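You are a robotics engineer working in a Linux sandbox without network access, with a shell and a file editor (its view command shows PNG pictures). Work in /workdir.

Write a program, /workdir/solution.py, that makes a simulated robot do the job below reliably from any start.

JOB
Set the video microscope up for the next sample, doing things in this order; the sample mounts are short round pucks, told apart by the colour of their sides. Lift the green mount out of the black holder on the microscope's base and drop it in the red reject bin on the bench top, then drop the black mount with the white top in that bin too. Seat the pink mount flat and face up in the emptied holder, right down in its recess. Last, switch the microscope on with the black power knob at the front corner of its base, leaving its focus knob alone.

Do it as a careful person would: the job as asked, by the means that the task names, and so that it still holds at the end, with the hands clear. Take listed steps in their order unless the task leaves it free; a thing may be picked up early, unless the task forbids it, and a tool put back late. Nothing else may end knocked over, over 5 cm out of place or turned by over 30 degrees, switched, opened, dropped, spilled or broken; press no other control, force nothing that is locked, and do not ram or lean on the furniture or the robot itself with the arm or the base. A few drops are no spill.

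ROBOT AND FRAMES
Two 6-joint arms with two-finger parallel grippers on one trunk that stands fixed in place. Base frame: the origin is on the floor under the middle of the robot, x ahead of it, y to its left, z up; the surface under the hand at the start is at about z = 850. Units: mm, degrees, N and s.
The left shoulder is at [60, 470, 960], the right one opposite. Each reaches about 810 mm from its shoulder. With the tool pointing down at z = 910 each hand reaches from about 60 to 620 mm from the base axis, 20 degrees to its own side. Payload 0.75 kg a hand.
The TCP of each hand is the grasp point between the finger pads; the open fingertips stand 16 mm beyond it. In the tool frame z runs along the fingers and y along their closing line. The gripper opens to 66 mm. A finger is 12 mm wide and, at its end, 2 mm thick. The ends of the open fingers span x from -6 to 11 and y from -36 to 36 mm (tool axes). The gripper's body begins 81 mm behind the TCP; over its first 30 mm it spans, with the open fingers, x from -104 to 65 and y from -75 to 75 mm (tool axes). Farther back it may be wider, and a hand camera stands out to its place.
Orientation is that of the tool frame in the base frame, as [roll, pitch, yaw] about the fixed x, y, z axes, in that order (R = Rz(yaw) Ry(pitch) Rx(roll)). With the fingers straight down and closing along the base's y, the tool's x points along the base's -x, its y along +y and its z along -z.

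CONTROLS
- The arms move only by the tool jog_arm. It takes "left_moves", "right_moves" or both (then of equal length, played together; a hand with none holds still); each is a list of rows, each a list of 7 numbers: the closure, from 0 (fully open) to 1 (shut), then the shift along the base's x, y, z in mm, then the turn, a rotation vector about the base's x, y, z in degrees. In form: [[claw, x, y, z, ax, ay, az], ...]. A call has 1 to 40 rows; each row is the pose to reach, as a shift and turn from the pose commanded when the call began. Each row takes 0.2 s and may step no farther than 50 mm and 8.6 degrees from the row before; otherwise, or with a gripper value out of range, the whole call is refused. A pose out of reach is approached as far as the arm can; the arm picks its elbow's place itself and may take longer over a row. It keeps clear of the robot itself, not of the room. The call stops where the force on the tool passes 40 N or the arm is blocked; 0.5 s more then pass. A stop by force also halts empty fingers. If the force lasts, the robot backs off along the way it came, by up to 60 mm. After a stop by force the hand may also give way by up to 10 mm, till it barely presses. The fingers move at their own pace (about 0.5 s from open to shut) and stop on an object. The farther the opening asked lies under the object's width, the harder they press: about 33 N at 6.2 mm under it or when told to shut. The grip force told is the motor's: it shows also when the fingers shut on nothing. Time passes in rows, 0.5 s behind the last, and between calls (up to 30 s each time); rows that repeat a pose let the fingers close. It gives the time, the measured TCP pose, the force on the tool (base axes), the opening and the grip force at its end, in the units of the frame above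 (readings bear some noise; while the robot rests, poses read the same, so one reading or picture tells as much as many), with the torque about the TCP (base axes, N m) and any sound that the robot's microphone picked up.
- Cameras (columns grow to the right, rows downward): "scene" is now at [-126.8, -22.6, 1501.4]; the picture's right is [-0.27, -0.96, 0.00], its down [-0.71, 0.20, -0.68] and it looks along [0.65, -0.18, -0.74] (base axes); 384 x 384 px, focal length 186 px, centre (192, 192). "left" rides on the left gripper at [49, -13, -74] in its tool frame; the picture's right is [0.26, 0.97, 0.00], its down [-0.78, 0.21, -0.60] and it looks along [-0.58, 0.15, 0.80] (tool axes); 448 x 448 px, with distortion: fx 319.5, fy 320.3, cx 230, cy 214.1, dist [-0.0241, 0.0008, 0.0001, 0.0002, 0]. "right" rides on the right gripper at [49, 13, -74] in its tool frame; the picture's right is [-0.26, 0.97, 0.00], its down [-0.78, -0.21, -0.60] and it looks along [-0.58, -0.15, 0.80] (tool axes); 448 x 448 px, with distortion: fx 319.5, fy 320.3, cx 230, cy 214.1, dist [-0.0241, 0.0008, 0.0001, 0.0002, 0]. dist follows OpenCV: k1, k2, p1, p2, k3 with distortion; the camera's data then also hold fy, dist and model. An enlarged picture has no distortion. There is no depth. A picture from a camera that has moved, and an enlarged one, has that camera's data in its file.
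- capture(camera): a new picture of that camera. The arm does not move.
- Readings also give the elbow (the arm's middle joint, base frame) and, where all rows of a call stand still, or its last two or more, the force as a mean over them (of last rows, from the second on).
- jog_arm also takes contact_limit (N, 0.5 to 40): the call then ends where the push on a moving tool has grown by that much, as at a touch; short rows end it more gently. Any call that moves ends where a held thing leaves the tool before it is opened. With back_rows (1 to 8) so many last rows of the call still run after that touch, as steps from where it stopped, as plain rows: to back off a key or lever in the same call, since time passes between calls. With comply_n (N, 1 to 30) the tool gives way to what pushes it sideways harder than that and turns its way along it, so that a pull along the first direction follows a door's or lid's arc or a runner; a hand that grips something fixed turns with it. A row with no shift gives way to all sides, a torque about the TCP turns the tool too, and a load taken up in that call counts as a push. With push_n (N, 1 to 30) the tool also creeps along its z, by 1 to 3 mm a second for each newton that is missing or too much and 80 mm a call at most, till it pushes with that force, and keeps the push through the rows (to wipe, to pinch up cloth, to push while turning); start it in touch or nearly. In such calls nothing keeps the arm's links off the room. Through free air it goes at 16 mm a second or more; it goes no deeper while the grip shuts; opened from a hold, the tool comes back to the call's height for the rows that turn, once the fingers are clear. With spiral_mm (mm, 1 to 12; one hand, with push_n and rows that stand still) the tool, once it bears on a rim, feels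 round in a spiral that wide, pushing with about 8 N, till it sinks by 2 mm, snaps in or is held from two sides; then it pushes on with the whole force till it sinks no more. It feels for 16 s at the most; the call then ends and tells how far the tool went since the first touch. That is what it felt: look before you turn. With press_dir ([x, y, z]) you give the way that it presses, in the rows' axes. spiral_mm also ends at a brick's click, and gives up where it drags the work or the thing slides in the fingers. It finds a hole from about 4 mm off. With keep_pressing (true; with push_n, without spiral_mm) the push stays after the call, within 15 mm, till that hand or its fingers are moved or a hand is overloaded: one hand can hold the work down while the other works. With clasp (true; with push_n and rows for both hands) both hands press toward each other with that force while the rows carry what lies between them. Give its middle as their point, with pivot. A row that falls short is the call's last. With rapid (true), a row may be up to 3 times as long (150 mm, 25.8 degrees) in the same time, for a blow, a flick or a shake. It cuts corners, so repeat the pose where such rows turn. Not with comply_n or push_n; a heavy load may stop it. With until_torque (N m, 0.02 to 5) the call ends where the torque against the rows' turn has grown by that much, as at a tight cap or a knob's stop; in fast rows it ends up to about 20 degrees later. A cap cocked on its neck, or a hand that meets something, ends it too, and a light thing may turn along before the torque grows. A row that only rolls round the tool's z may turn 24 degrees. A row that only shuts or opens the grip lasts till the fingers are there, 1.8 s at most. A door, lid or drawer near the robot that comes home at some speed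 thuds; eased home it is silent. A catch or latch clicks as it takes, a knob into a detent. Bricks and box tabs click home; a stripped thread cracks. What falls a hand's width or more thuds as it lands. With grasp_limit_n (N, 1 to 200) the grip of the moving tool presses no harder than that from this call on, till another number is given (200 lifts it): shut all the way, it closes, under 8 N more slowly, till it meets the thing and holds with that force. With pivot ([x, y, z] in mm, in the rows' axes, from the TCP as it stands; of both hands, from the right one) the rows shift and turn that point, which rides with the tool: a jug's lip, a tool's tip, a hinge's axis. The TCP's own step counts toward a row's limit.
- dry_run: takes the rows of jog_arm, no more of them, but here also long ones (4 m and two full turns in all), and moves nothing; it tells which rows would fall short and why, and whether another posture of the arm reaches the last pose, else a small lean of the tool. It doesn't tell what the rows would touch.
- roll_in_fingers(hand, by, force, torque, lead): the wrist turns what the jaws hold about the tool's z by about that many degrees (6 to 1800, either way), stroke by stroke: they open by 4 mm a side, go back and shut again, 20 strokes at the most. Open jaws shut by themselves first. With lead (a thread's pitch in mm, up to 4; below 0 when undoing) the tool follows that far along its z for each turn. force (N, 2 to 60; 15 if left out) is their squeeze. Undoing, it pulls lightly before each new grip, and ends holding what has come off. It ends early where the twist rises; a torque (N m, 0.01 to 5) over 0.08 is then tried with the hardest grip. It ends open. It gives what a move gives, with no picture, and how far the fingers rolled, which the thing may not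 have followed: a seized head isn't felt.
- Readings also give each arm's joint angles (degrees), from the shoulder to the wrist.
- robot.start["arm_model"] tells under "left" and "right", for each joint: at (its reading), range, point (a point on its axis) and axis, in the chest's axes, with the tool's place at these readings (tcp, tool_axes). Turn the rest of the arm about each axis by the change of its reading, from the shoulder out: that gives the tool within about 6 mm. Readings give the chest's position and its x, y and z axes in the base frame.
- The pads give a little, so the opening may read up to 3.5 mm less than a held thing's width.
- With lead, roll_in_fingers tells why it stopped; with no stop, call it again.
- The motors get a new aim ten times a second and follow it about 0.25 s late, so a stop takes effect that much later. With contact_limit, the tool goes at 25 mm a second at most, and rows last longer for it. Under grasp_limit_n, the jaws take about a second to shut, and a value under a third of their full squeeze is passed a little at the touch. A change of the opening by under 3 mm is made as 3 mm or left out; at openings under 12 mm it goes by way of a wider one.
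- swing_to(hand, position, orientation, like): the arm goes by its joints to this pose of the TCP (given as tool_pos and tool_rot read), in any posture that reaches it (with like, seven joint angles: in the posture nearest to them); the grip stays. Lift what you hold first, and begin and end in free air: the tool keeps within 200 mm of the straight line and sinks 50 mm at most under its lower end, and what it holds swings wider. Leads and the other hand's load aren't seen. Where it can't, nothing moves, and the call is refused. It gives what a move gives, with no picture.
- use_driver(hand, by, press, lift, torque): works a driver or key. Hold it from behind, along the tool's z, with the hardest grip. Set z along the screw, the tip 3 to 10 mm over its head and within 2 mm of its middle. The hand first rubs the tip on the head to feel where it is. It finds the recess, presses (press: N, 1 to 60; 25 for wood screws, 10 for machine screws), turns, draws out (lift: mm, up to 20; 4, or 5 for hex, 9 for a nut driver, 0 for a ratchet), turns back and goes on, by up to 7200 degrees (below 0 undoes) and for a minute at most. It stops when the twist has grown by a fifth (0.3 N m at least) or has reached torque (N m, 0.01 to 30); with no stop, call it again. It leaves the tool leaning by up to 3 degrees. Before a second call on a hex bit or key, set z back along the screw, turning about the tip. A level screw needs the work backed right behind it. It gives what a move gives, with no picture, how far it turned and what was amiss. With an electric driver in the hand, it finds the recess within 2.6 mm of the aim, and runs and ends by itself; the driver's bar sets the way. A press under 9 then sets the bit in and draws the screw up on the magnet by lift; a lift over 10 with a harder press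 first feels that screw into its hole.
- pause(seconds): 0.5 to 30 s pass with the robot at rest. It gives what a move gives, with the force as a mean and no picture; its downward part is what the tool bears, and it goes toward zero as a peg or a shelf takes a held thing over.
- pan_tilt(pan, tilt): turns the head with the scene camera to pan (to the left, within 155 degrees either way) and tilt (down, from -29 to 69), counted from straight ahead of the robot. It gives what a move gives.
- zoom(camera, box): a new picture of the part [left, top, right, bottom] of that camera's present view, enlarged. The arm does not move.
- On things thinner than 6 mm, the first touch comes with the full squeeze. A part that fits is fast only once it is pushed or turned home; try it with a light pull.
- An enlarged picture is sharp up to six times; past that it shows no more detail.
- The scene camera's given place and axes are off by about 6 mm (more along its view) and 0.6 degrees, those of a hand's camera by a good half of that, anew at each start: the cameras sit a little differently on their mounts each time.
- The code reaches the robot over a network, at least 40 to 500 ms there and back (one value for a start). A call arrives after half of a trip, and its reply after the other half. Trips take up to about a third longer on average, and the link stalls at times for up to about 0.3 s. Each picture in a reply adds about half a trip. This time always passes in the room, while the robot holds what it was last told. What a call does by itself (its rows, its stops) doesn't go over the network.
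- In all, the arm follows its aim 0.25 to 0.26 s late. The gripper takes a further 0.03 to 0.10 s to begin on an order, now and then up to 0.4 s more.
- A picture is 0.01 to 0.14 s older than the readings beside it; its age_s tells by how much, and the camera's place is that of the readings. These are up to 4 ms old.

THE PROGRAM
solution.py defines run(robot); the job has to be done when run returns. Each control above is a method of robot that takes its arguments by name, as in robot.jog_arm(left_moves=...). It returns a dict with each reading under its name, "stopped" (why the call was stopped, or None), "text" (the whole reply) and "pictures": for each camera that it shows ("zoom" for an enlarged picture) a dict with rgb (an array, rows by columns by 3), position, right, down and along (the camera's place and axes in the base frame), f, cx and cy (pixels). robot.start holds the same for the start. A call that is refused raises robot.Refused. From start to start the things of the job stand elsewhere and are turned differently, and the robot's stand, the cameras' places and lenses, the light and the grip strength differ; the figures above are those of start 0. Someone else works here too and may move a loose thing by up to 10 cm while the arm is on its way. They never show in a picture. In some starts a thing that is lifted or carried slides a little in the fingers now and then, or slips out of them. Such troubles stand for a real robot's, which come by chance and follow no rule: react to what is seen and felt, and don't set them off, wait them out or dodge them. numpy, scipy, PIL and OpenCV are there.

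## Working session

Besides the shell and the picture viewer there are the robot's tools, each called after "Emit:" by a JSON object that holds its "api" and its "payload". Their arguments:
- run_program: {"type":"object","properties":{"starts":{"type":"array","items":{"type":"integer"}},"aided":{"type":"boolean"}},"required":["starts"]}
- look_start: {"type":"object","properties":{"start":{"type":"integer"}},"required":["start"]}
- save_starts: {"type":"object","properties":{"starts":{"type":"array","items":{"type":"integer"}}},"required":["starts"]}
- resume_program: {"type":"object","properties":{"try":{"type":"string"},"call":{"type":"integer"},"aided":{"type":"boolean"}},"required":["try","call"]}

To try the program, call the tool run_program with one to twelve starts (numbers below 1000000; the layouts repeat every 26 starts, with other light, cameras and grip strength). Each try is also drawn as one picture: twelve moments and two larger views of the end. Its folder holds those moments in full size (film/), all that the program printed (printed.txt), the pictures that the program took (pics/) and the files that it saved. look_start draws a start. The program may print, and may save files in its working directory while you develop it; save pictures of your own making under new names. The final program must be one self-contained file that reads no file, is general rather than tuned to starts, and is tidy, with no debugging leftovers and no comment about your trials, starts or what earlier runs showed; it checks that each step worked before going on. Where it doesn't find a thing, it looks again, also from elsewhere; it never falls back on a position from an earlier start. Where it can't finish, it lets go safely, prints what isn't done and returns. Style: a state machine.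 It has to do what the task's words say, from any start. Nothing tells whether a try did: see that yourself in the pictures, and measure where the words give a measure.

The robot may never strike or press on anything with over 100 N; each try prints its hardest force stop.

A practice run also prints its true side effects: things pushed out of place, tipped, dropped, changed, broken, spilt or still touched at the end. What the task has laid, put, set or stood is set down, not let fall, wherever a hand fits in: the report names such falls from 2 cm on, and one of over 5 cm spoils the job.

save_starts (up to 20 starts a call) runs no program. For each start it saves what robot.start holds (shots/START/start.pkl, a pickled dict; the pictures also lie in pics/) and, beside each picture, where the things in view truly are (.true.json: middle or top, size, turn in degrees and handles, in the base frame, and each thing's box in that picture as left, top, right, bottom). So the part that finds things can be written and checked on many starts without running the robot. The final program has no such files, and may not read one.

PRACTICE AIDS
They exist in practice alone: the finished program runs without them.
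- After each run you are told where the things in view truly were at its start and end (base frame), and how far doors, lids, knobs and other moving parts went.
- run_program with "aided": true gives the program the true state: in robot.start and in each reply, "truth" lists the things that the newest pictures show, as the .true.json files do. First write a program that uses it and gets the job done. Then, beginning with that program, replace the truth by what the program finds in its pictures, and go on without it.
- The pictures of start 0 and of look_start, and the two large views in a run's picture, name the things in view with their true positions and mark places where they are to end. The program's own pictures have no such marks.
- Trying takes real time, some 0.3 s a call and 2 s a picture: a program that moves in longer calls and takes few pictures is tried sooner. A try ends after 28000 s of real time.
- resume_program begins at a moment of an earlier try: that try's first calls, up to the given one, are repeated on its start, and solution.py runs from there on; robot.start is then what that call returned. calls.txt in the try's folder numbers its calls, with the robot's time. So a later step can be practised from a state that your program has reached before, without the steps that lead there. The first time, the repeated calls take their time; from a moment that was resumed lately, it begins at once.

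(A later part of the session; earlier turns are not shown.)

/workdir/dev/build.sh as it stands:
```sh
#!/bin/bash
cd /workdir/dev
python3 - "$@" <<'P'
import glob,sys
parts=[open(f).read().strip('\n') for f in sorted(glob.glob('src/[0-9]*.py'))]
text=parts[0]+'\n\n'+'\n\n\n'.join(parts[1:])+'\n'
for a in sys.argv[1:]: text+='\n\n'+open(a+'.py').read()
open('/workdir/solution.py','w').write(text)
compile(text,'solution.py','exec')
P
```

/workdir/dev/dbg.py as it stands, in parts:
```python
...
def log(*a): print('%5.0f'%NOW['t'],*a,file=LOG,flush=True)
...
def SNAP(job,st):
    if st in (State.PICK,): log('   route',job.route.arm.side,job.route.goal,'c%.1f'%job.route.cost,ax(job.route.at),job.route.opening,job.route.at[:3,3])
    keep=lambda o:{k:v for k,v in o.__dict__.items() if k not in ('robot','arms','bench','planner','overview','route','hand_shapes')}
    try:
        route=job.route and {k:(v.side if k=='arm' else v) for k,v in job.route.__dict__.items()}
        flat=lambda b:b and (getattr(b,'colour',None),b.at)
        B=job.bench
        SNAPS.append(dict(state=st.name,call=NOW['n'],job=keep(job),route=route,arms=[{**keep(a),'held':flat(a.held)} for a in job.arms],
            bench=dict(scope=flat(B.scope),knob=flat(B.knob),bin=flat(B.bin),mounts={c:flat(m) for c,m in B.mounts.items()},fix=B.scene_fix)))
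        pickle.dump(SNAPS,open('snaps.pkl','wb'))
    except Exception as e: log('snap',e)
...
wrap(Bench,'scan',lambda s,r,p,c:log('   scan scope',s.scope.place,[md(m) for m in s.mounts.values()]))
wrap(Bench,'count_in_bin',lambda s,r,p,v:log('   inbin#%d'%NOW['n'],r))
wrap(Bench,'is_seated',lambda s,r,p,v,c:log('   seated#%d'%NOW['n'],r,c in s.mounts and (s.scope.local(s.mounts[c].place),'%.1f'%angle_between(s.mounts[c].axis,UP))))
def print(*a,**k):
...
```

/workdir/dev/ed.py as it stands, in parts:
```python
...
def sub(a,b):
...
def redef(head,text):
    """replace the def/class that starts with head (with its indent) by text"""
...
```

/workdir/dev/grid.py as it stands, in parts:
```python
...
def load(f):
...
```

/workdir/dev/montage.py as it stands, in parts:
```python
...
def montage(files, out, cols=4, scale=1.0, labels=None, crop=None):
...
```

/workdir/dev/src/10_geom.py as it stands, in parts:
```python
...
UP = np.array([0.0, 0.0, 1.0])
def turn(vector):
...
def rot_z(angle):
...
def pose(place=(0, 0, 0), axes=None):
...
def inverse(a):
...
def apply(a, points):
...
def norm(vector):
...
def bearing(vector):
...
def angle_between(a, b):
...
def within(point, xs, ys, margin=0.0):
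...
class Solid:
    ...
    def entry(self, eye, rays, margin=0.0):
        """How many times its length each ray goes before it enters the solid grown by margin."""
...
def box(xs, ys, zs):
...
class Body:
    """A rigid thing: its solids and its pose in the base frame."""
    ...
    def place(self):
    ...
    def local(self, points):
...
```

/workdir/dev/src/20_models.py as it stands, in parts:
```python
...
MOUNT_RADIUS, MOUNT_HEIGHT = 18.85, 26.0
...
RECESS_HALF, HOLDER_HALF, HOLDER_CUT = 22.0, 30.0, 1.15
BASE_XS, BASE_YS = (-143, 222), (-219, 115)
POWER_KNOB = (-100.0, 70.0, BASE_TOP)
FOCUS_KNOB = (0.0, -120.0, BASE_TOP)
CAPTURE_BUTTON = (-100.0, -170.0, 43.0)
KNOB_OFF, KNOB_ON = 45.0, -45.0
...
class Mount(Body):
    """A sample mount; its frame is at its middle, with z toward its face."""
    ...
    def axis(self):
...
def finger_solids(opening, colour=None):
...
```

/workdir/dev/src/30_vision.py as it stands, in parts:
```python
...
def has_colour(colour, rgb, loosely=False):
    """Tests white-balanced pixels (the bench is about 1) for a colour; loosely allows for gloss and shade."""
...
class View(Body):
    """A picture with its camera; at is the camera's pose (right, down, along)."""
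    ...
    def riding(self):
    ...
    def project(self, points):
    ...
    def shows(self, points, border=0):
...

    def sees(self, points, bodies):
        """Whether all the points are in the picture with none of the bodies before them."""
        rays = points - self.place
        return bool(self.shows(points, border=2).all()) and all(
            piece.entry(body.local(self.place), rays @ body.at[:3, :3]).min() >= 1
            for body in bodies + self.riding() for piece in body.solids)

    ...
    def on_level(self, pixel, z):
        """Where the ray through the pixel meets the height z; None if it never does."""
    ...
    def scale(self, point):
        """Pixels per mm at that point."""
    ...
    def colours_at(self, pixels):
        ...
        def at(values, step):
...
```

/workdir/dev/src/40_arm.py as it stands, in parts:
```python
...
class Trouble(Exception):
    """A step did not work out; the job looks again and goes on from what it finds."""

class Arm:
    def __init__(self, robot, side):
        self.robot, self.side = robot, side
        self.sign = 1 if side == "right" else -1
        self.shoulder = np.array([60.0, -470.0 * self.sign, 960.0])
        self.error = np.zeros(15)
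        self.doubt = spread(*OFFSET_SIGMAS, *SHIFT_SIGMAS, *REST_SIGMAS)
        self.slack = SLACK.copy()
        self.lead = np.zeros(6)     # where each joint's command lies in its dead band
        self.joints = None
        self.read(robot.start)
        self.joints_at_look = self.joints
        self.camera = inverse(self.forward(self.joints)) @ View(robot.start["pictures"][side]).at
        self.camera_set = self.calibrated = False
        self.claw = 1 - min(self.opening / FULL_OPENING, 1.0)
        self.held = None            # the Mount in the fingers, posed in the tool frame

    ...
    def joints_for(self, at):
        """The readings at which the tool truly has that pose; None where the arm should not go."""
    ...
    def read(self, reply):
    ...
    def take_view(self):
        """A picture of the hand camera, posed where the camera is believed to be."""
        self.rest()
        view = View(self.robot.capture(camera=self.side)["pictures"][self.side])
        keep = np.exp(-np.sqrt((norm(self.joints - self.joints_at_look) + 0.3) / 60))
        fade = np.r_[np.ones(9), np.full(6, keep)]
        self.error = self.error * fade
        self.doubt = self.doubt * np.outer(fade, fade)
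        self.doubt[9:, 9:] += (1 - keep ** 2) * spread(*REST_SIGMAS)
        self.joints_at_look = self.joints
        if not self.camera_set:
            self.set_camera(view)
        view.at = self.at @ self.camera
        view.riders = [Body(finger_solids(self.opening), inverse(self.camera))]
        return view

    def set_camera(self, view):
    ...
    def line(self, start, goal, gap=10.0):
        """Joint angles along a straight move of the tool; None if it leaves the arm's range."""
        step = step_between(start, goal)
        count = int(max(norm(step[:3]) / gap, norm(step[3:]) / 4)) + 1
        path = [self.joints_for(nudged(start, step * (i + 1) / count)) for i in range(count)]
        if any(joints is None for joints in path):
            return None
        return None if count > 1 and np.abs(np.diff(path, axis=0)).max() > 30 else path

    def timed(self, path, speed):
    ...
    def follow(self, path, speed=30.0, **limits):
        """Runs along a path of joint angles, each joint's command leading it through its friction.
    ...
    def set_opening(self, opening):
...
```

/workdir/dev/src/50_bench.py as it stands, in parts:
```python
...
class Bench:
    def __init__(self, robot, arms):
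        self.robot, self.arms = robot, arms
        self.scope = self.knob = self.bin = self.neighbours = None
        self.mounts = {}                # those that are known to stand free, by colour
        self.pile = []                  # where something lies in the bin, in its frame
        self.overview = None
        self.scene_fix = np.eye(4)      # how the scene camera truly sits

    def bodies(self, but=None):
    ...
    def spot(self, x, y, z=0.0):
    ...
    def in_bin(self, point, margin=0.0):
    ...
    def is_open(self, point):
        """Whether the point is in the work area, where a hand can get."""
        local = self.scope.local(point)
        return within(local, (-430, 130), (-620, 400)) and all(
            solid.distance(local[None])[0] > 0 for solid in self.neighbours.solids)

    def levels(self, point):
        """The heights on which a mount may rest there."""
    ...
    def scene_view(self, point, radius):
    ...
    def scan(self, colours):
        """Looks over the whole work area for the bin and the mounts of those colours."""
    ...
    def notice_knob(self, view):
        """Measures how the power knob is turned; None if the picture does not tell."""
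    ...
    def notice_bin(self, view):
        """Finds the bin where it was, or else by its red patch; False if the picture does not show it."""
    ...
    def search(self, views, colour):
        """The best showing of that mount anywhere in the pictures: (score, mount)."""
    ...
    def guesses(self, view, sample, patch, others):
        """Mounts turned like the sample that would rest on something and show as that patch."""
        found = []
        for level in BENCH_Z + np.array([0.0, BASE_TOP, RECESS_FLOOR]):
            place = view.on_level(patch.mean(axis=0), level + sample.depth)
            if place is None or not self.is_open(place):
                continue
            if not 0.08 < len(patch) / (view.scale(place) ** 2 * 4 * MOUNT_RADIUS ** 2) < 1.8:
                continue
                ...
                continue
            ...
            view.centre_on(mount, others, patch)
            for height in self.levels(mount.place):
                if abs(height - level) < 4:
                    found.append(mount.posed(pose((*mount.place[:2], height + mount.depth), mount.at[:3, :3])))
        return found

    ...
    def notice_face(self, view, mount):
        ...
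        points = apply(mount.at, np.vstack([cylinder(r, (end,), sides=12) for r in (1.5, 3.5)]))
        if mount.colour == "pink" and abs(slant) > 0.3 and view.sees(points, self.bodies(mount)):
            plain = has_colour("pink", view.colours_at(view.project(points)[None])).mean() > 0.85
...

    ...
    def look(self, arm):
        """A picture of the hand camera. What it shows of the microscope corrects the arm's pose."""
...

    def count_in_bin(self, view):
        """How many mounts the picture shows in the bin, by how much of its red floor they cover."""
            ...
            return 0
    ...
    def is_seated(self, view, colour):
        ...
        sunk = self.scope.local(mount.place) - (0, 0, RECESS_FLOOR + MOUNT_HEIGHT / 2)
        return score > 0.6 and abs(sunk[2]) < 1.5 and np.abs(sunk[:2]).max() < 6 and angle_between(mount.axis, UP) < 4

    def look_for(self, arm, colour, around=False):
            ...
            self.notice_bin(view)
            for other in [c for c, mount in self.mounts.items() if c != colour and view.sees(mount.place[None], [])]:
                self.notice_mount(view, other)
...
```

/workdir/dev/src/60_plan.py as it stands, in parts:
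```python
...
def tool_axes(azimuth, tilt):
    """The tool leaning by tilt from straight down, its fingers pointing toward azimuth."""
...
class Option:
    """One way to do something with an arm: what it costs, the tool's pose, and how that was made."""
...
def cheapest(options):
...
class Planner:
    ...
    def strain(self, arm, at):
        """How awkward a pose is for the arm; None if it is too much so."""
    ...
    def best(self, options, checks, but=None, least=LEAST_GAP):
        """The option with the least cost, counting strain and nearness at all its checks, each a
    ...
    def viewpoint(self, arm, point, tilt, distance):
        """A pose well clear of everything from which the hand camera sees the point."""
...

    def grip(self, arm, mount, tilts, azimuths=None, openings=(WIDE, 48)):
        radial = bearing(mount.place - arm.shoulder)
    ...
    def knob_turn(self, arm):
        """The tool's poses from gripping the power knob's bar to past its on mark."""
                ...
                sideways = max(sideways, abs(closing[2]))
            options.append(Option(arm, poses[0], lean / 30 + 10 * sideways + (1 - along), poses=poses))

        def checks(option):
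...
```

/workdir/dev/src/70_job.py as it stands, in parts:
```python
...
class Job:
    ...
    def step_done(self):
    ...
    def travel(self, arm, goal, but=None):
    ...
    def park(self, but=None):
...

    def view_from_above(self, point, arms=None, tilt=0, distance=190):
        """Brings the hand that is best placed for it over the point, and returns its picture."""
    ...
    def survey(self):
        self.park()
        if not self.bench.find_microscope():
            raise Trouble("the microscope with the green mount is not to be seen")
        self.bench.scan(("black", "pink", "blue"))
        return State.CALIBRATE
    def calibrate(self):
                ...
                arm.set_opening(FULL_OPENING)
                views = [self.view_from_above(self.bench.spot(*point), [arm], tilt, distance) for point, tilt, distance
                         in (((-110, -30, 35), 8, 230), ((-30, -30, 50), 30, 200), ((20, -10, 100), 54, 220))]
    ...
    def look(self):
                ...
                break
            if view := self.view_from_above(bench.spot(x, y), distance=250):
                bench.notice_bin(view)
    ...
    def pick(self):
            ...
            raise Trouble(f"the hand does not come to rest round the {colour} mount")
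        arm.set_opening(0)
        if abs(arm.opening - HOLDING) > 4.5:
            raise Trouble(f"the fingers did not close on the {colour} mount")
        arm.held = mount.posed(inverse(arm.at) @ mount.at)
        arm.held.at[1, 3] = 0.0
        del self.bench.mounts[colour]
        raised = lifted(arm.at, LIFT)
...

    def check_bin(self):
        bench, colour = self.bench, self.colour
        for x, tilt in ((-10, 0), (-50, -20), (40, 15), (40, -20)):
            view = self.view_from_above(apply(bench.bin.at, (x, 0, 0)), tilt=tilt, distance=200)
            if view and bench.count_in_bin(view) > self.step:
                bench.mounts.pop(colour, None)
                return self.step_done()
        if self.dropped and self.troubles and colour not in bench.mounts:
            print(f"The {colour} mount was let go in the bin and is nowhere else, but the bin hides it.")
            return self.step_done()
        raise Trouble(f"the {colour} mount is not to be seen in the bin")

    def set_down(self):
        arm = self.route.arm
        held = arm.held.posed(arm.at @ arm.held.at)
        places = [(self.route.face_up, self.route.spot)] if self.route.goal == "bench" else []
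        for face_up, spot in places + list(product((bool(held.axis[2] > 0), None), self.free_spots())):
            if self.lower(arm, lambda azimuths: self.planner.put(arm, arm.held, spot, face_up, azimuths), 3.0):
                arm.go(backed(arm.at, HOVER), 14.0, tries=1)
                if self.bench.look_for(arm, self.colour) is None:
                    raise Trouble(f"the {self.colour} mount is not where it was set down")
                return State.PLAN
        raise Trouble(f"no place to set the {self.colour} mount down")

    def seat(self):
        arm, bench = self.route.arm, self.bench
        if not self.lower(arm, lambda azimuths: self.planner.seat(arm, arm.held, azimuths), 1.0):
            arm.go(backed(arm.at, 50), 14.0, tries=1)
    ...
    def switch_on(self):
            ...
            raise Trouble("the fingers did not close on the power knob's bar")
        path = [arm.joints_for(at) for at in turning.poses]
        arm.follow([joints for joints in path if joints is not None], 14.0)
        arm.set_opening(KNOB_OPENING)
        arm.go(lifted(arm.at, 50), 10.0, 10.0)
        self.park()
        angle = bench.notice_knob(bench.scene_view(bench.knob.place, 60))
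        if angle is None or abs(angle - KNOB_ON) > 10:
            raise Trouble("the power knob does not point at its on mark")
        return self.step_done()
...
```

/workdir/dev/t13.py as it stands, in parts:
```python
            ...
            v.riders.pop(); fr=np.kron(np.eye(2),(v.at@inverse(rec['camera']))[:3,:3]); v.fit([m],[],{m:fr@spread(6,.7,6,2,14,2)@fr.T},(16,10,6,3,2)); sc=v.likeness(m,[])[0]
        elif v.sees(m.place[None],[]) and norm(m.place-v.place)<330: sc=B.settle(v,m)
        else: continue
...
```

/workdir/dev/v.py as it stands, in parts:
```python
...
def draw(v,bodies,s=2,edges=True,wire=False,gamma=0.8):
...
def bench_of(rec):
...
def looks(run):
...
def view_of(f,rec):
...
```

```bash
cd /workdir/dev; cat > t23.py <<'P'
exec(open('/workdir/dev/v.py').read())
ims=[]; lab=[]
for a in sys.argv[1:]:
    run,ns=a.split(':'); L=looks(run)
    for n in ns.split(','):
        v,B,h=view_of(*L[int(n)]); ims.append(draw(v,[b for b in B.bodies() if b is not B.scope],.62,gamma=.7)); lab.append(run[-2:]+':'+n)
montage(ims,'m.png',4,labels=lab)
P
python3 t23.py 013_start2:66,69,147,150 013_start3:64,109 013_start7:94,100 013_start19:134,137,140,143
```

```text
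(no output)
```

View /workdir/dev/m.png

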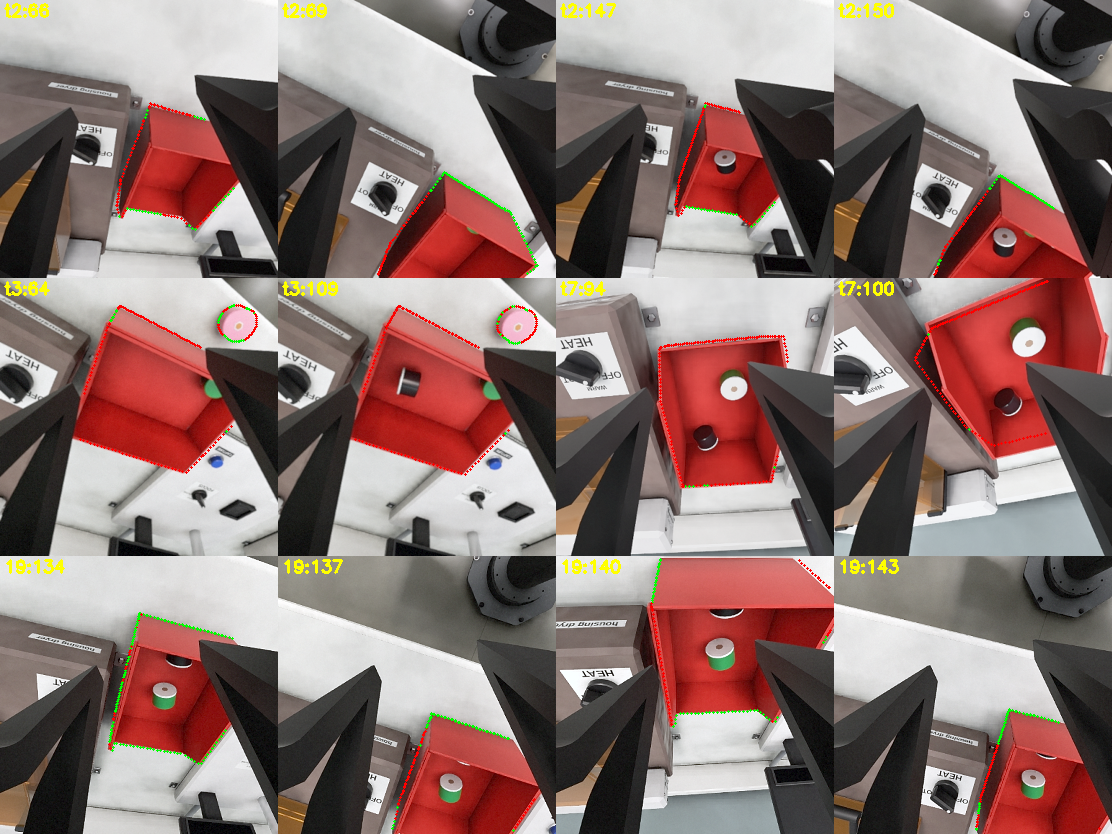

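```bash
cd /workdir; for s in 3 7 19; do grep 'mount#.*black black' runs/013_start$s/log.txt | cut -c1-90 | tail -3; done; grep -n 'pink' runs/013_start13/log.txt | cut -c1-120 | head -12
```

```text
  155    mount#86 black black [362.9 108.5 862.2] z1.000
  265    mount#138 black black [ 266.1 -120.1  868.8] z0.000
  323    mount#161 black black [ 266.3 -119.1  868.8] z0.000
  120    mount#76 black black [ 387.9 -152.4  861.9] z1.000
  220    mount#129 black black [ 317.4 -128.1  868.9] z0.000
  292    mount#159 black black [ 317.7 -125.9  868.9] z0.000
  183    mount#116 black black [417.6  -9.3 862.8] z1.000
  270    mount#166 black black [349.6 458.  868.8] z-0.000
  333    mount#194 black black [349.  464.4 868.9] z-0.000
7:   11    scan scope [589.7  30.3 850. ] ['green [588.   30.1 904. ] z1.000', 'black [339.1 -97.7 863. ] z1.000', 'pink
102:  156    mount#97 pink pink [ 325.7 -171.5  863. ] z1.000
109:  166    mount#101 pink pink [ 325.5 -172.6  862.7] z1.000
114:  172    mount#106 pink None
115:  172 PRINT PICK: the pink mount is no longer there
123:  184    scan scope [589.7  30.3 850. ] ['blue [379.1 198.2 863. ] z1.000', 'pink [357.1 -95.2 863. ] z1.000']
131:  194    mount#119 pink pink [354.5 -95.5 862.8] z1.000
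136:  201    mount#124 pink pink [355.6 -96.  861.9] z1.000
140:  205    mount#128 pink pink [356.1 -95.7 862.2] z1.000
165:  250    mount#159 pink pink [589.   30.4 905.2] z0.999
171:  260    mount#163 pink pink [585.2  31.1 905. ] z0.999
195:  308    mount#188 pink pink [585.2  31.1 905. ] z0.999
```

```bash
cd /workdir/dev; python3 - <<'P'
exec(open('/workdir/dev/v.py').read())
ims=[]
for run,n in (('013_start3',138),('013_start7',129),('013_start19',166)):
    L=looks(run); v,B,h=view_of(*L[n]); sc,m=B.search([v],'black'); print(sc,m.place)
    ims.append(draw(v,[m],.8,gamma=.7))
montage(ims,'m.png',3)
P
sed -n '/== SWITCH_ON/,$p' ../runs/013_start13/log.txt | cut -c1-190 | head -24; sed -n '/== SWITCH_ON/,$p' ../runs/013_start2/log.txt | grep 'knob\|SOUND'
```

```text
0.7312186197400932 [ 266.1 -120.1  868.8]
0.7241907035342484 [ 317.4 -128.1  868.9]
0.5721335807050093 [349.6 458.  868.8]
  260 == SWITCH_ON call 163 step 3 real 622
  262   open l 30.0 -> 29.8
  268   mv l 550mm -> [484.5  97.2 955.6] az-140 t17 err [ 0.1  0.5 -7. ] dq [-0.15, 1.17, -0.9, 0.33, 0.9, -0.2] F [-20, 20, -5] w29.8
  270   look#167 l anch True corr [-0.4 -0.2  1.1 -0.1 -0.2 -0.3] 
  272   mv l 17mm -> [483.4  96.9 939.5] az-140 t18 err [-1.   0.2  6.9] dq [-0.03, -0.87, 0.24, 0.28, 0.07, 0.32] F [21, -22, 2] w29.8
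  273   look#170 l anch True corr [-0.3  0.2 -0.   0.  -0.1  0. ] 
  274   mv l 9mm -> [483.8  96.6 931. ] az-141 t18 err [-0.6 -0.1 -1.6] dq [0.02, -0.22, 0.69, 0.06, -0.6, -0.21] F [-16, 17, -3] w29.8
  275   look#173 l anch True corr [ 0.4  0.1 -0.  -0.1 -0.1 -0. ] 
  277   look#175 l anch True corr [ 0.2 -0.1 -0.1 -0.  -0.1 -0. ] 
  278   mv l 19mm -> [484.9  97.1 911.7] az-141 t18 err [ 0.5  0.4 -0.9] dq [0.05, -0.07, 0.38, -0.38, -0.4, -0.07] F [5, -4, 8] w29.8
  280   open l 0 -> 9.8
  293   STOP jog_arm stopped in row 20 (left hand): the arm was blocked (hand on something outside); the commanded pose is now the measured one
  293   SOUND ['heard: click']
  293   mv l 6mm -> [488.3 101.9 913.7] az-114 t18 err [ 2.  -2.9  1. ] dq [2.54, -0.61, 0.76, -7.81, -2.32, -239.92] F [12, -10, 9] w17.8
  294   open l 30.0 -> 30.5
  297   mv l 46mm -> [488.5 101.5 961.7] az-113 t18 err [-1.1  0.3 -3.7] dq [-0.02, -0.1, 0.87, 0.24, -0.7, 0.7] F [0, 1, -8] w30.5
  302   mv l 547mm -> [ 290.6  560.3 1183.4] az20 t0 err [0.6 0.3 3.4] dq [-0.14, 0.14, -0.83, 0.17, 0.31, -0.09] F [-10, -5, -14] w30.5
  302    knob#183 44.37931144680198
  302 PRINT SWITCH_ON: the power knob does not point at its on mark
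  302 == RECOVER call 183 step 3 real 712
  306   open l 48 -> 47.5
  308   open r 49.5 -> 49.5
  308 == LOOK call 187 step 3 real 722
  308    mount#188 pink pink [585.2  31.1 905. ] z0.999
  515   SOUND ['heard: click']
  525    knob#267 -55.97925393340624
  525 PRINT SWITCH_ON: the power knob does not point at its on mark
  563    knob#290 -47.25281463552486
```

View /workdir/dev/m.png

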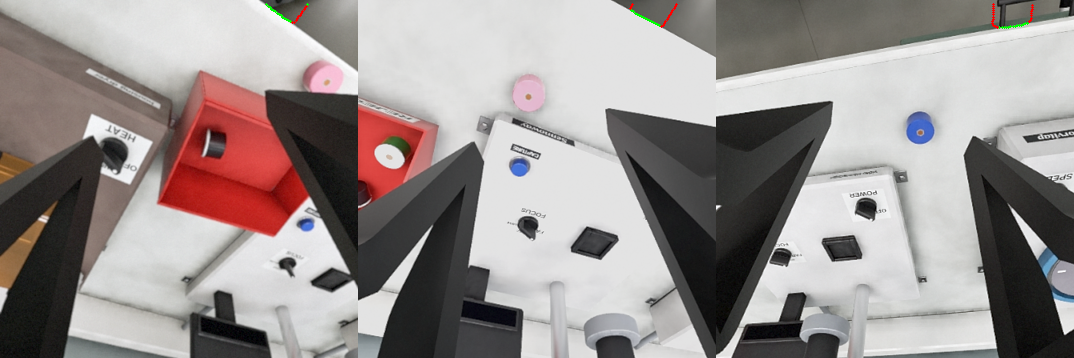

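```bash
cd /workdir/dev; python3 - <<'P'
from ed import *
redef('def count_in_bin(','''
    def bin_floor(self, step):
        """A grid of points over the inside of the bin, about as high as the mounts that lie there."""
        return apply(self.bin.at, box(np.arange(-97, 84, step), np.arange(-63, 64, step), (16,)))

    def shows_in_bin(self, view, colour):
        """Whether the picture shows that mount in the bin; the black one may lie beside the green one."""
        points = self.bin_floor(2)
        seen = view.visible(points, [self.bin], 2.0)
        if not seen.any():
            return False
        colours = view.colours_at(view.project(points)[None])[0]
        green = seen & has_colour("green", colours, loosely=True)
        foreign = seen & (colours[:, 0] < 1.25 * colours[:, 1] + 0.04)
        if colour == "green":
            if foreign.any():
                self.pile = [self.bin.local(np.median(points[foreign], axis=0))]
            return green.sum() > 8 or foreign.sum() > 140
        light = np.where(seen, colours.max(axis=1), np.median(colours[seen, 0]))
        around = cv2.medianBlur(np.uint8(200 * light.clip(0, 1.25)).reshape(-1, 64), 35).ravel() / 200
        black = seen & ~green & (light < 0.42 * around)
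        if foreign.any():
            first = np.median(points[green if green.sum() > 8 else foreign], axis=0)
            black |= foreign & (np.linalg.norm(points - first, axis=1) > (46 if green.sum() > 8 else 32))
        self.dbg = points, seen, green, foreign, black
        return black.sum() > 25
''')
redef('def sees(','''
    def visible(self, points, bodies, margin=0.0):
        """Which of the points are in the picture with none of the bodies, grown by margin, before them."""
        seen = self.shows(points, border=2) & (self.local(points)[:, 2] > 1)
        for body in bodies + self.riding():
            for piece in body.solids:
                seen &= piece.entry(body.local(self.place), (points - self.place) @ body.at[:3, :3], margin) >= 1
        return seen
''')
sub("view.sees(points, self.bodies(mount))","view.visible(points, self.bodies(mount)).all()")
sub("view.sees(mount.place[None], [])","view.visible(mount.place[None], [])[0]")
P
sed -i 's/v.sees(m.place\[None\],\[\])/v.visible(m.place[None],[])[0]/' t13.py
cat > t24.py <<'P'
exec(open('/workdir/dev/v.py').read())
import re
for d in sorted(glob.glob('/workdir/runs/01[23]_*')):
    run=d.split('/')[-1]; L=looks(run); step=0; out=run
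    for l in open(d+'/log.txt'):
        m=re.search(r'== \w+ call \d+ step (\d)',l)
        if m: step=int(m[1])
        m=re.search(r'inbin#(\d+)',l)
        if m:
            v,B,h=view_of(*L[int(m[1])]); B.notice_bin(v); B.dbg=None; B.shows_in_bin(v,'black')
            p,seen,g,f,b=B.dbg; out+=' %s%s:%d%%g%df%db%d'%('GB'[step],m[1],100*seen.mean(),g.sum(),f.sum(),b.sum())
    print(out)
P
python3 t24.py
python3 - <<'P'
exec(open('/workdir/dev/v.py').read())
for run,n,px in (('013_start19',166,[(100,135),(300,85),(440,52)]),('013_start7',129,[(320,15),(440,70)]),('013_start3',138,[(290,5),(420,70)])):
    v,B,h=view_of(*looks(run)[n]); g=cv2.GaussianBlur(v.rgb.min(2),(0,0),1)
    for x,_ in px:
        y=np.argmax(g[:200,x]>.6); print(run,x,y,B.scope.local(v.on_level((x,y),850)))
P
```

```text
012_start0 G63:67%g255f361b131 B95:69%g292f653b445
012_start6 G102:92%g0f345b59 B133:91%g0f488b109 B136:85%g30f532b332 B139:75%g29f555b340
013_start1 G61:94%g0f335b297 B92:93%g0f660b694
013_start13 G63:89%g0f351b45 B94:89%g0f686b444
013_start19 G102:70%g210f444b11 B134:69%g210f526b97 B137:59%g208f481b9 B140:68%g215f509b46 B143:55%g206f474b20
013_start2 G66:48%g0f0b3 G69:43%g0f0b18 G72:48%g0f0b0 G75:50%g1f6b503 G108:48%g0f0b5 G111:65%g3f16b14 G114:46%g0f0b0 G117:57%g11f14b510 B147:48%g0f373b175 B150:65%g3f410b213 B153:56%g0f317b198 B156:35%g0f323b183 B189:47%g0f347b171 B192:41%g0f386b179 B196:49%g0f373b201 B201:27%g0f293b178
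013_start3 G64:78%g59f67b27 G67:65%g61f68b8 G71:66%g300f343b66 B109:78%g58f246b299 B112:65%g61f246b317 B116:65%g297f452b484 B119:74%g231f395b509
013_start4 G64:93%g252f306b25 B102:92%g256f546b359
013_start5 G96:95%g221f347b6 B132:96%g224f629b219
013_start7 G62:93%g24f396b56 B94:92%g23f432b320 B97:37%g0f0b68 B100:75%g45f455b326 B103:37%g0f0b55
013_start19 100 80 [-315.    30.4    0. ]
013_start19 300 45 [-313.8  226.1    0. ]
013_start19 440 10 [-323.   349.9    0. ]
013_start7 320 2 [-309.2 -143.6    0. ]
013_start7 440 68 [-309.3  -12.9    0. ]
013_start3 290 0 [-293.5 -445.2    0. ]
013_start3 420 69 [-308.3 -305.7    0. ]
```

```bash
cd /workdir/dev; cat > t25.py <<'P'
exec(open('/workdir/dev/v.py').read())
ims=[]; lab=[]
for a in sys.argv[1:]:
    run,ns=a.split(':'); L=looks(run)
    for n in ns.split(','):
        v,B,h=view_of(*L[int(n)]); B.notice_bin(v); B.shows_in_bin(v,'black'); p,seen,g,f,b=B.dbg
        c=v.colours_at(v.project(p)[None])[0][:,::-1]; c=np.uint8(np.clip(c,0,1)**.7*255); c[~seen]//=4; d=c.copy(); d[b]=(255,255,0)
        ims.append(cv2.resize(np.hstack([c.reshape(-1,64,3),d.reshape(-1,64,3)]),None,fx=2.1,fy=2.1,interpolation=cv2.INTER_NEAREST)); lab.append(run[-2:]+':'+n)
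montage(ims,'m.png',4,labels=lab)
P
python3 t25.py 012_start0:63 012_start6:102,133 013_start1:61,92 013_start13:63 013_start2:75,147 013_start3:71,109 013_start7:62,97
```

```text
(no output)
```

View /workdir/dev/m.png

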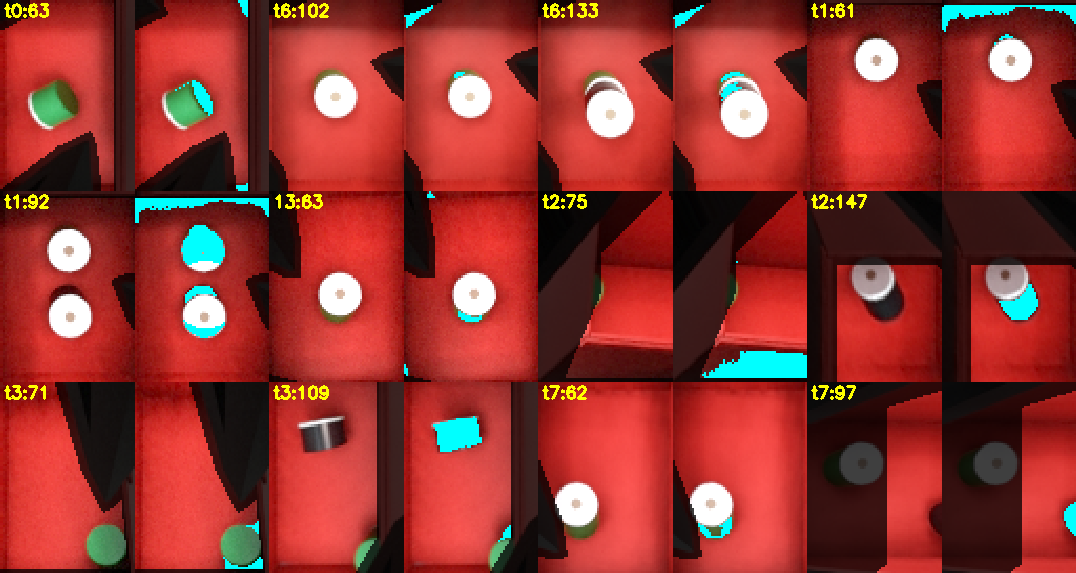

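```bash
cd /workdir/dev; python3 - <<'P'
from ed import *
redef('def bin_floor(','''
    def bin_floor(self, step=2):
        """A grid of points over the inside of the bin, about as high as the mounts that lie there."""
        return apply(self.bin.at, box(np.arange(-97, 84, step), np.arange(-63, 64, step), (16,)))
''')
redef('def shows_in_bin(','''
    def notice_in_bin(self, view):
        """Whether the picture shows a mount in the bin where none lay before."""
        points = self.bin_floor()
        seen = view.visible(points, [self.bin], 2.0)
        colours = view.colours_at(view.project(points)[None])[0]
        foreign = colours[:, 0] < 1.25 * colours[:, 1] + 0.04
        light = np.float32(colours[:, 0] * (seen & ~foreign)).reshape(-1, 64)
        around = cv2.morphologyEx(light, cv2.MORPH_CLOSE, np.ones((25, 25), np.uint8)).ravel()
        covered = seen & (foreign | (colours[:, 0] < 0.4 * around))
        local = self.bin.local(points)
        for place in self.pile:
            covered &= np.linalg.norm(local - place, axis=1) > 36
        if 45 < covered.sum() < 900:
            self.pile.append(np.median(local[covered], axis=0))
            return True
        return False
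''')
sub("# where something lies in the bin, in its frame","# where mounts lie in the bin, in its frame")
sub('''    def grip(self, arm, mount, tilts''','''    def bin_viewpoint(self, arm, view, points):
        """A pose from which the hand camera, whose picture is view, sees most of those points in the bin."""
        bin_, options = self.bench.bin, []
        radial = bearing(bin_.place - arm.shoulder)
        forward, across, _ = rot_z(radial).T
        for aside, lean, short, height in product(range(-90, 91, 45), (-30, -15, 0, 15), (0, 60, 120), (270, 330)):
            axes = turn(-lean * across) @ tool_axes(radial + aside, 0)
            at = pose(bin_.place - short * forward + height * UP - axes @ arm.camera[:3, 3], axes)
            if self.strain(arm, at) is not None:
                trial = copy(view)
                trial.at = at @ arm.camera
                options.append(Option(arm, at, 40 * np.mean(~trial.visible(points, [bin_], 3.0))))
        return self.best(options, lambda option: [(option.at, arm.opening, None)], least=38)

    def grip(self, arm, mount, tilts''')
redef('def check_bin(','''
    def check_bin(self):
        """Looks for the mount in the bin, each time from where most of what is unseen shows."""
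        bench, colour = self.bench, self.colour
        unseen = bench.bin_floor(12)
        for _ in range(3):
            option = cheapest(self.planner.bin_viewpoint(arm, unseen) for arm in self.arms)
            if option is None:
                break
            view = self.view_from(option)
            bench.notice_bin(view)
            if bench.notice_in_bin(view):
                bench.mounts.pop(colour, None)
                return self.step_done()
            unseen = unseen[~view.visible(unseen, [bench.bin], 3.0)]
            if len(unseen) < 12:
                break
        if self.dropped:
            self.park()
            bench.scan([colour])
            if colour not in bench.mounts or bench.in_bin(bench.mounts[colour].place):
                print(f"The {colour} mount was let go in the bin and lies nowhere else, though it is not seen there.")
                bench.mounts.pop(colour, None)
                return self.step_done()
            self.dropped = False
        raise Trouble(f"the {colour} mount is not to be seen in the bin")
''')
redef('def view_from_above(','''
    def view_from(self, option):
        self.park(but=option.arm)
        self.travel(option.arm, option.at)
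        return self.bench.look(option.arm)

    def view_of(self, point, arms, tilt, distance):
        """The picture of the point from the hand that is best placed for it; None if none is."""
        option = cheapest(self.planner.viewpoint(arm, point, tilt, distance) for arm in arms)
        return option and self.view_from(option)
''')
sub("self.view_from_above(self.bench.spot(*point), [arm], tilt, distance)","self.view_of(self.bench.spot(*point), [arm], tilt, distance)")
sub("self.view_from_above(bench.spot(x, y), distance=250)","self.view_of(bench.spot(x, y), self.arms, 0, 250)")
sub('''    def bin_viewpoint(self, arm, view, points):
        """A pose from which the hand camera, whose picture is view, sees most of those points in the bin."""''','''    def bin_viewpoint(self, arm, points):
        """A pose from which the hand camera sees most of those points in the bin."""''')
sub('''                trial = copy(view)
                trial.at = at @ arm.camera
                options.append(Option(arm, at, 40 * np.mean(~trial.visible(points, [bin_], 3.0))))
''','''                seen = arm.posed_view(arm.first_view, at).visible(points, [bin_], 3.0)
                options.append(Option(arm, at, 40 * np.mean(~seen)))
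''')
sub('''        self.camera = inverse(self.forward(self.joints)) @ View(robot.start["pictures"][side]).at
''','''        self.first_view = View(robot.start["pictures"][side])
        self.camera = inverse(self.forward(self.joints)) @ self.first_view.at
''')
sub('''        view.at = self.at @ self.camera
        view.riders = [Body(finger_solids(self.opening), inverse(self.camera))]
        return view
''','''        return self.posed_view(view, self.at)

    def posed_view(self, view, at):
        """The hand camera's view with the tool at that pose."""
        view = copy(view)
        view.at = at @ self.camera
        view.riders = [Body(finger_solids(self.opening), inverse(self.camera))]
        return view
''')
# guesses wholly in the picture, on the bench
sub("return within(local, (-430, 130), (-620, 400)) and all(","return within(local, (BENCH_FRONT, 130), (-620, 400)) and all(")
sub("BASE_XS, BASE_YS = (-143, 222), (-219, 115)\n","BASE_XS, BASE_YS = (-143, 222), (-219, 115)\nBENCH_FRONT = -316\n")
sub('''            for height in self.levels(mount.place):
''','''            if not (self.is_open(mount.place) and view.shows(mount.place, 12 * view.scale(mount.place))):
                continue
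            for height in self.levels(mount.place):
''')
# knob
sub('''            options.append(Option(arm, poses[0], lean / 30 + 10 * sideways + (1 - along), poses=poses))
''','''            path = [arm.joints_for(at) for at in poses]
            if is_smooth(path):
                options.append(Option(arm, poses[0], lean / 30 + 10 * sideways + (1 - along), poses=poses))
''')
sub('''        if any(joints is None for joints in path):
            return None
        return None if count > 1 and np.abs(np.diff(path, axis=0)).max() > 30 else path
''','''        return path if is_smooth(path) else None
''')
sub('''class Arm:
''','''def is_smooth(path):
    """Whether a path of joint angles has no gaps and no leaps."""
    return all(joints is not None for joints in path) and np.abs(np.diff(path, axis=0)).max(initial=0) < 30


class Arm:
''')
sub('''        arm.set_opening(0)
        if not 3 < arm.opening < 13:
            raise Trouble("the fingers did not close on the power knob's bar")
        path = [arm.joints_for(at) for at in turning.poses]
        arm.follow([joints for joints in path if joints is not None], 14.0)
''','''        path = [arm.joints_for(at) for at in turning.poses]
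        if not is_smooth([arm.joints, *path]):
            raise Trouble(f"the {arm.side} wrist cannot make the turn")
        arm.set_opening(0)
        if not 3 < arm.opening < 14:
            raise Trouble("the fingers did not close on the power knob's bar")
        arm.follow(path, 14.0)
''')
sub('''        self.park()
        angle = bench.notice_knob(bench.scene_view(bench.knob.place, 60))
        if angle is None or abs(angle - KNOB_ON) > 10:
''','''        angle = bench.notice_knob(bench.look(arm))
        if angle is None:
            self.park()
            angle = bench.notice_knob(bench.scene_view(bench.knob.place, 60))
        if angle is None or abs(angle - KNOB_ON) > 14:
''')
sub('''        return score > 0.6 and abs(sunk[2]) < 1.5 and np.abs(sunk[:2]).max() < 6 and angle_between(mount.axis, UP) < 4
''','''        highest = sunk[2] + MOUNT_RADIUS * norm(mount.axis[:2])     # of its lower rim, over the recess floor
        return score > 0.6 and mount.axis[2] > 0 and highest < 3.2 and np.abs(sunk[:2]).max() < 6
''')
P
sed -i "s/wrap(Bench,'count_in_bin'/wrap(Bench,'notice_in_bin'/; s/'route','hand_shapes')/'route','hand_shapes','first_view')/" dbg.py
cat > t24.py <<'P'
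exec(open('/workdir/dev/v.py').read())
import re
for d in sorted(glob.glob('/workdir/runs/01[23]_*')):
    run=d.split('/')[-1]; L=looks(run); step=0; out=run; pile=[]
    for l in open(d+'/log.txt'):
        m=re.search(r'== \w+ call \d+ step (\d)',l)
        if m: step=int(m[1])
        m=re.search(r'inbin#(\d+)',l)
        if m:
            v,B,h=view_of(*L[int(m[1])]); B.notice_bin(v); B.pile=pile[:1]; r=B.notice_in_bin(v)
            again=B.notice_in_bin(v)
            if step==0 and not pile: pile=B.pile
            out+=' %s%s:%d%s'%('GB'[step],m[1],r,'!'*again)
    print(out)
P
python3 t24.py
cat > t26.py <<'P'
# planner tests on the state of real runs (snaps)
exec(open('/workdir/dev/v.py').read())
import time
def restore(run,k):
    d=glob.glob(f'/workdir/runs/{run}*')[0]; S=pickle.load(open(d+'/snaps.pkl','rb')); s=[x for x in S if x['state']==k][0] if isinstance(k,str) else S[k]
    class R: start=pickle.load(open(f'/workdir/shots/{int(d.split("start")[-1])%26}/start.pkl','rb'))
    arms=[Arm(R,h) for h in ('left','right')]
    for a,x in zip(arms,s['arms']):
        a.__dict__.update(x); a.held=x['held'] and Mount(*x['held'])
    b=s['bench']; B=bench_of(dict(scope=b['scope'][1],knob=b['knob'][1],bin=b['bin'] and b['bin'][1],mounts={c:m[1] for c,m in b['mounts'].items()})); B.arms=arms
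    return B,arms,Planner(B,arms),s
if __name__=='__main__':
  for d in sorted(glob.glob('/workdir/runs/01[23]_*')):
    run=d.split('/')[-1]; B,arms,P,s=restore(run,'CHECK_BIN'); un=B.bin_floor(12); N=len(un); out=run
    for _ in range(3):
        t=time.time(); o=cheapest(P.bin_viewpoint(a,un) for a in arms)
        un=un[~o.arm.posed_view(o.arm.first_view,o.at).visible(un,[B.bin],3.)]; out+=' | %s c%.0f left %d%% %.1fs'%(o.arm.side[0],o.cost,100*len(un)/N,time.time()-t)
        if len(un)<12: break
    o=cheapest(P.knob_turn(a) for a in arms)
    print(out,'| knob',o and '%s c%.1f gap%.0f tilt%.0f'%(o.arm.side[0],o.cost,o.gap,angle_between(o.at[:3,2],-UP)),o and [o.arm.joints_for(o.poses[k])[3:].round() for k in (0,-1)])
P
python3 t26.py
```

```text
012_start0 G63:1 B95:1
012_start6 G102:1 B133:1 B136:1 B139:1
013_start1 G61:1! B92:1!
013_start13 G63:1 B94:1
013_start19 G102:1 B134:1 B137:0 B140:0 B143:0
013_start2 G66:0 G69:0 G72:0 G75:0 G108:0 G111:0 G114:0 G117:0 B147:1 B150:1! B153:1 B156:1 B189:1 B192:1 B196:1 B201:1
013_start3 G64:1 G67:0 G71:0 B109:1 B112:1 B116:1 B119:1
013_start4 G64:1 B102:1
013_start5 G96:1 B132:1!
013_start7 G62:1 B94:1 B97:1 B100:1 B103:1
012_start0 | r c7 left 15% 0.2s | r c1 left 0% 0.2s | knob l c9.5 gap12 tilt18 [array([-7., 67., 97.]), array([10., 68., -9.])]
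012_start6 | r c8 left 16% 0.1s | r c12 left 3% 0.1s | knob l c1.8 gap15 tilt18 [array([-24.,  67.,  84.]), array([  6.,  51., -36.])]
013_start1 | r c5 left 10% 0.1s | r c5 left 0% 0.1s | knob l c8.9 gap12 tilt18 [array([-6., 64., 91.]), array([ 11.,  65., -16.])]
013_start13 | r c3 left 6% 0.1s | knob l c5.9 gap13 tilt26 [array([-27.,  71.,  99.]), array([ 17.,  50., -21.])]
013_start19 | r c16 left 31% 0.0s | r c23 left 16% 0.0s | r c23 left 7% 0.0s | knob l c4.6 gap15 tilt34 [array([-35.,  73.,  86.]), array([ 27.,  43., -50.])]
013_start2 | r c25 left 50% 0.0s | r c27 left 28% 0.0s | r c44 left 28% 0.0s | knob l c1.7 gap15 tilt18 [array([-22.,  59.,  79.]), array([ 13.,  53., -47.])]
013_start3 | r c10 left 23% 0.1s | l c6 left 1% 0.1s | knob l c1.7 gap15 tilt18 [array([-19.,  57.,  79.]), array([ 17.,  50., -49.])]
013_start4 | r c3 left 6% 0.1s | knob l c9.6 gap12 tilt18 [array([-9., 66., 95.]), array([  8.,  68., -11.])]
013_start5 | r c6 left 11% 0.1s | r c0 left 0% 0.0s | knob l c4.0 gap15 tilt34 [array([-36.,  70.,  86.]), array([ 28.,  39., -51.])]
013_start7 | r c9 left 14% 0.1s | r c1 left 0% 0.0s | knob l c12.7 gap10 tilt26 [array([ 1., 54., 86.]), array([  1.,  55., -10.])]
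```

```bash
cd /workdir/dev; python3 - <<'P'
from ed import *
sub("foreign = colours[:, 0] < 1.25 * colours[:, 1] + 0.04","foreign = (colours[:, 0] < 1.25 * colours[:, 1] + 0.04) & (colours[:, 1] > 0.07)")
P
python3 t24.py | tr '\n' ';'
./build.sh dbg
```

```text
012_start0 G63:1 B95:1;012_start6 G102:1 B133:1 B136:1 B139:1;013_start1 G61:1! B92:1!;013_start13 G63:1 B94:1;013_start19 G102:1 B134:1 B137:0 B140:0 B143:0;013_start2 G66:0 G69:0 G72:0 G75:0 G108:0 G111:0 G114:0 G117:0 B147:1 B150:1! B153:1 B156:1 B189:1 B192:1 B196:1 B201:1;013_start3 G64:1 G67:0 G71:0 B109:1 B112:1 B116:1 B119:1;013_start4 G64:1 B102:1;013_start5 G96:1 B132:1!;013_start7 G62:1 B94:1 B97:1 B100:1 B103:1;
```

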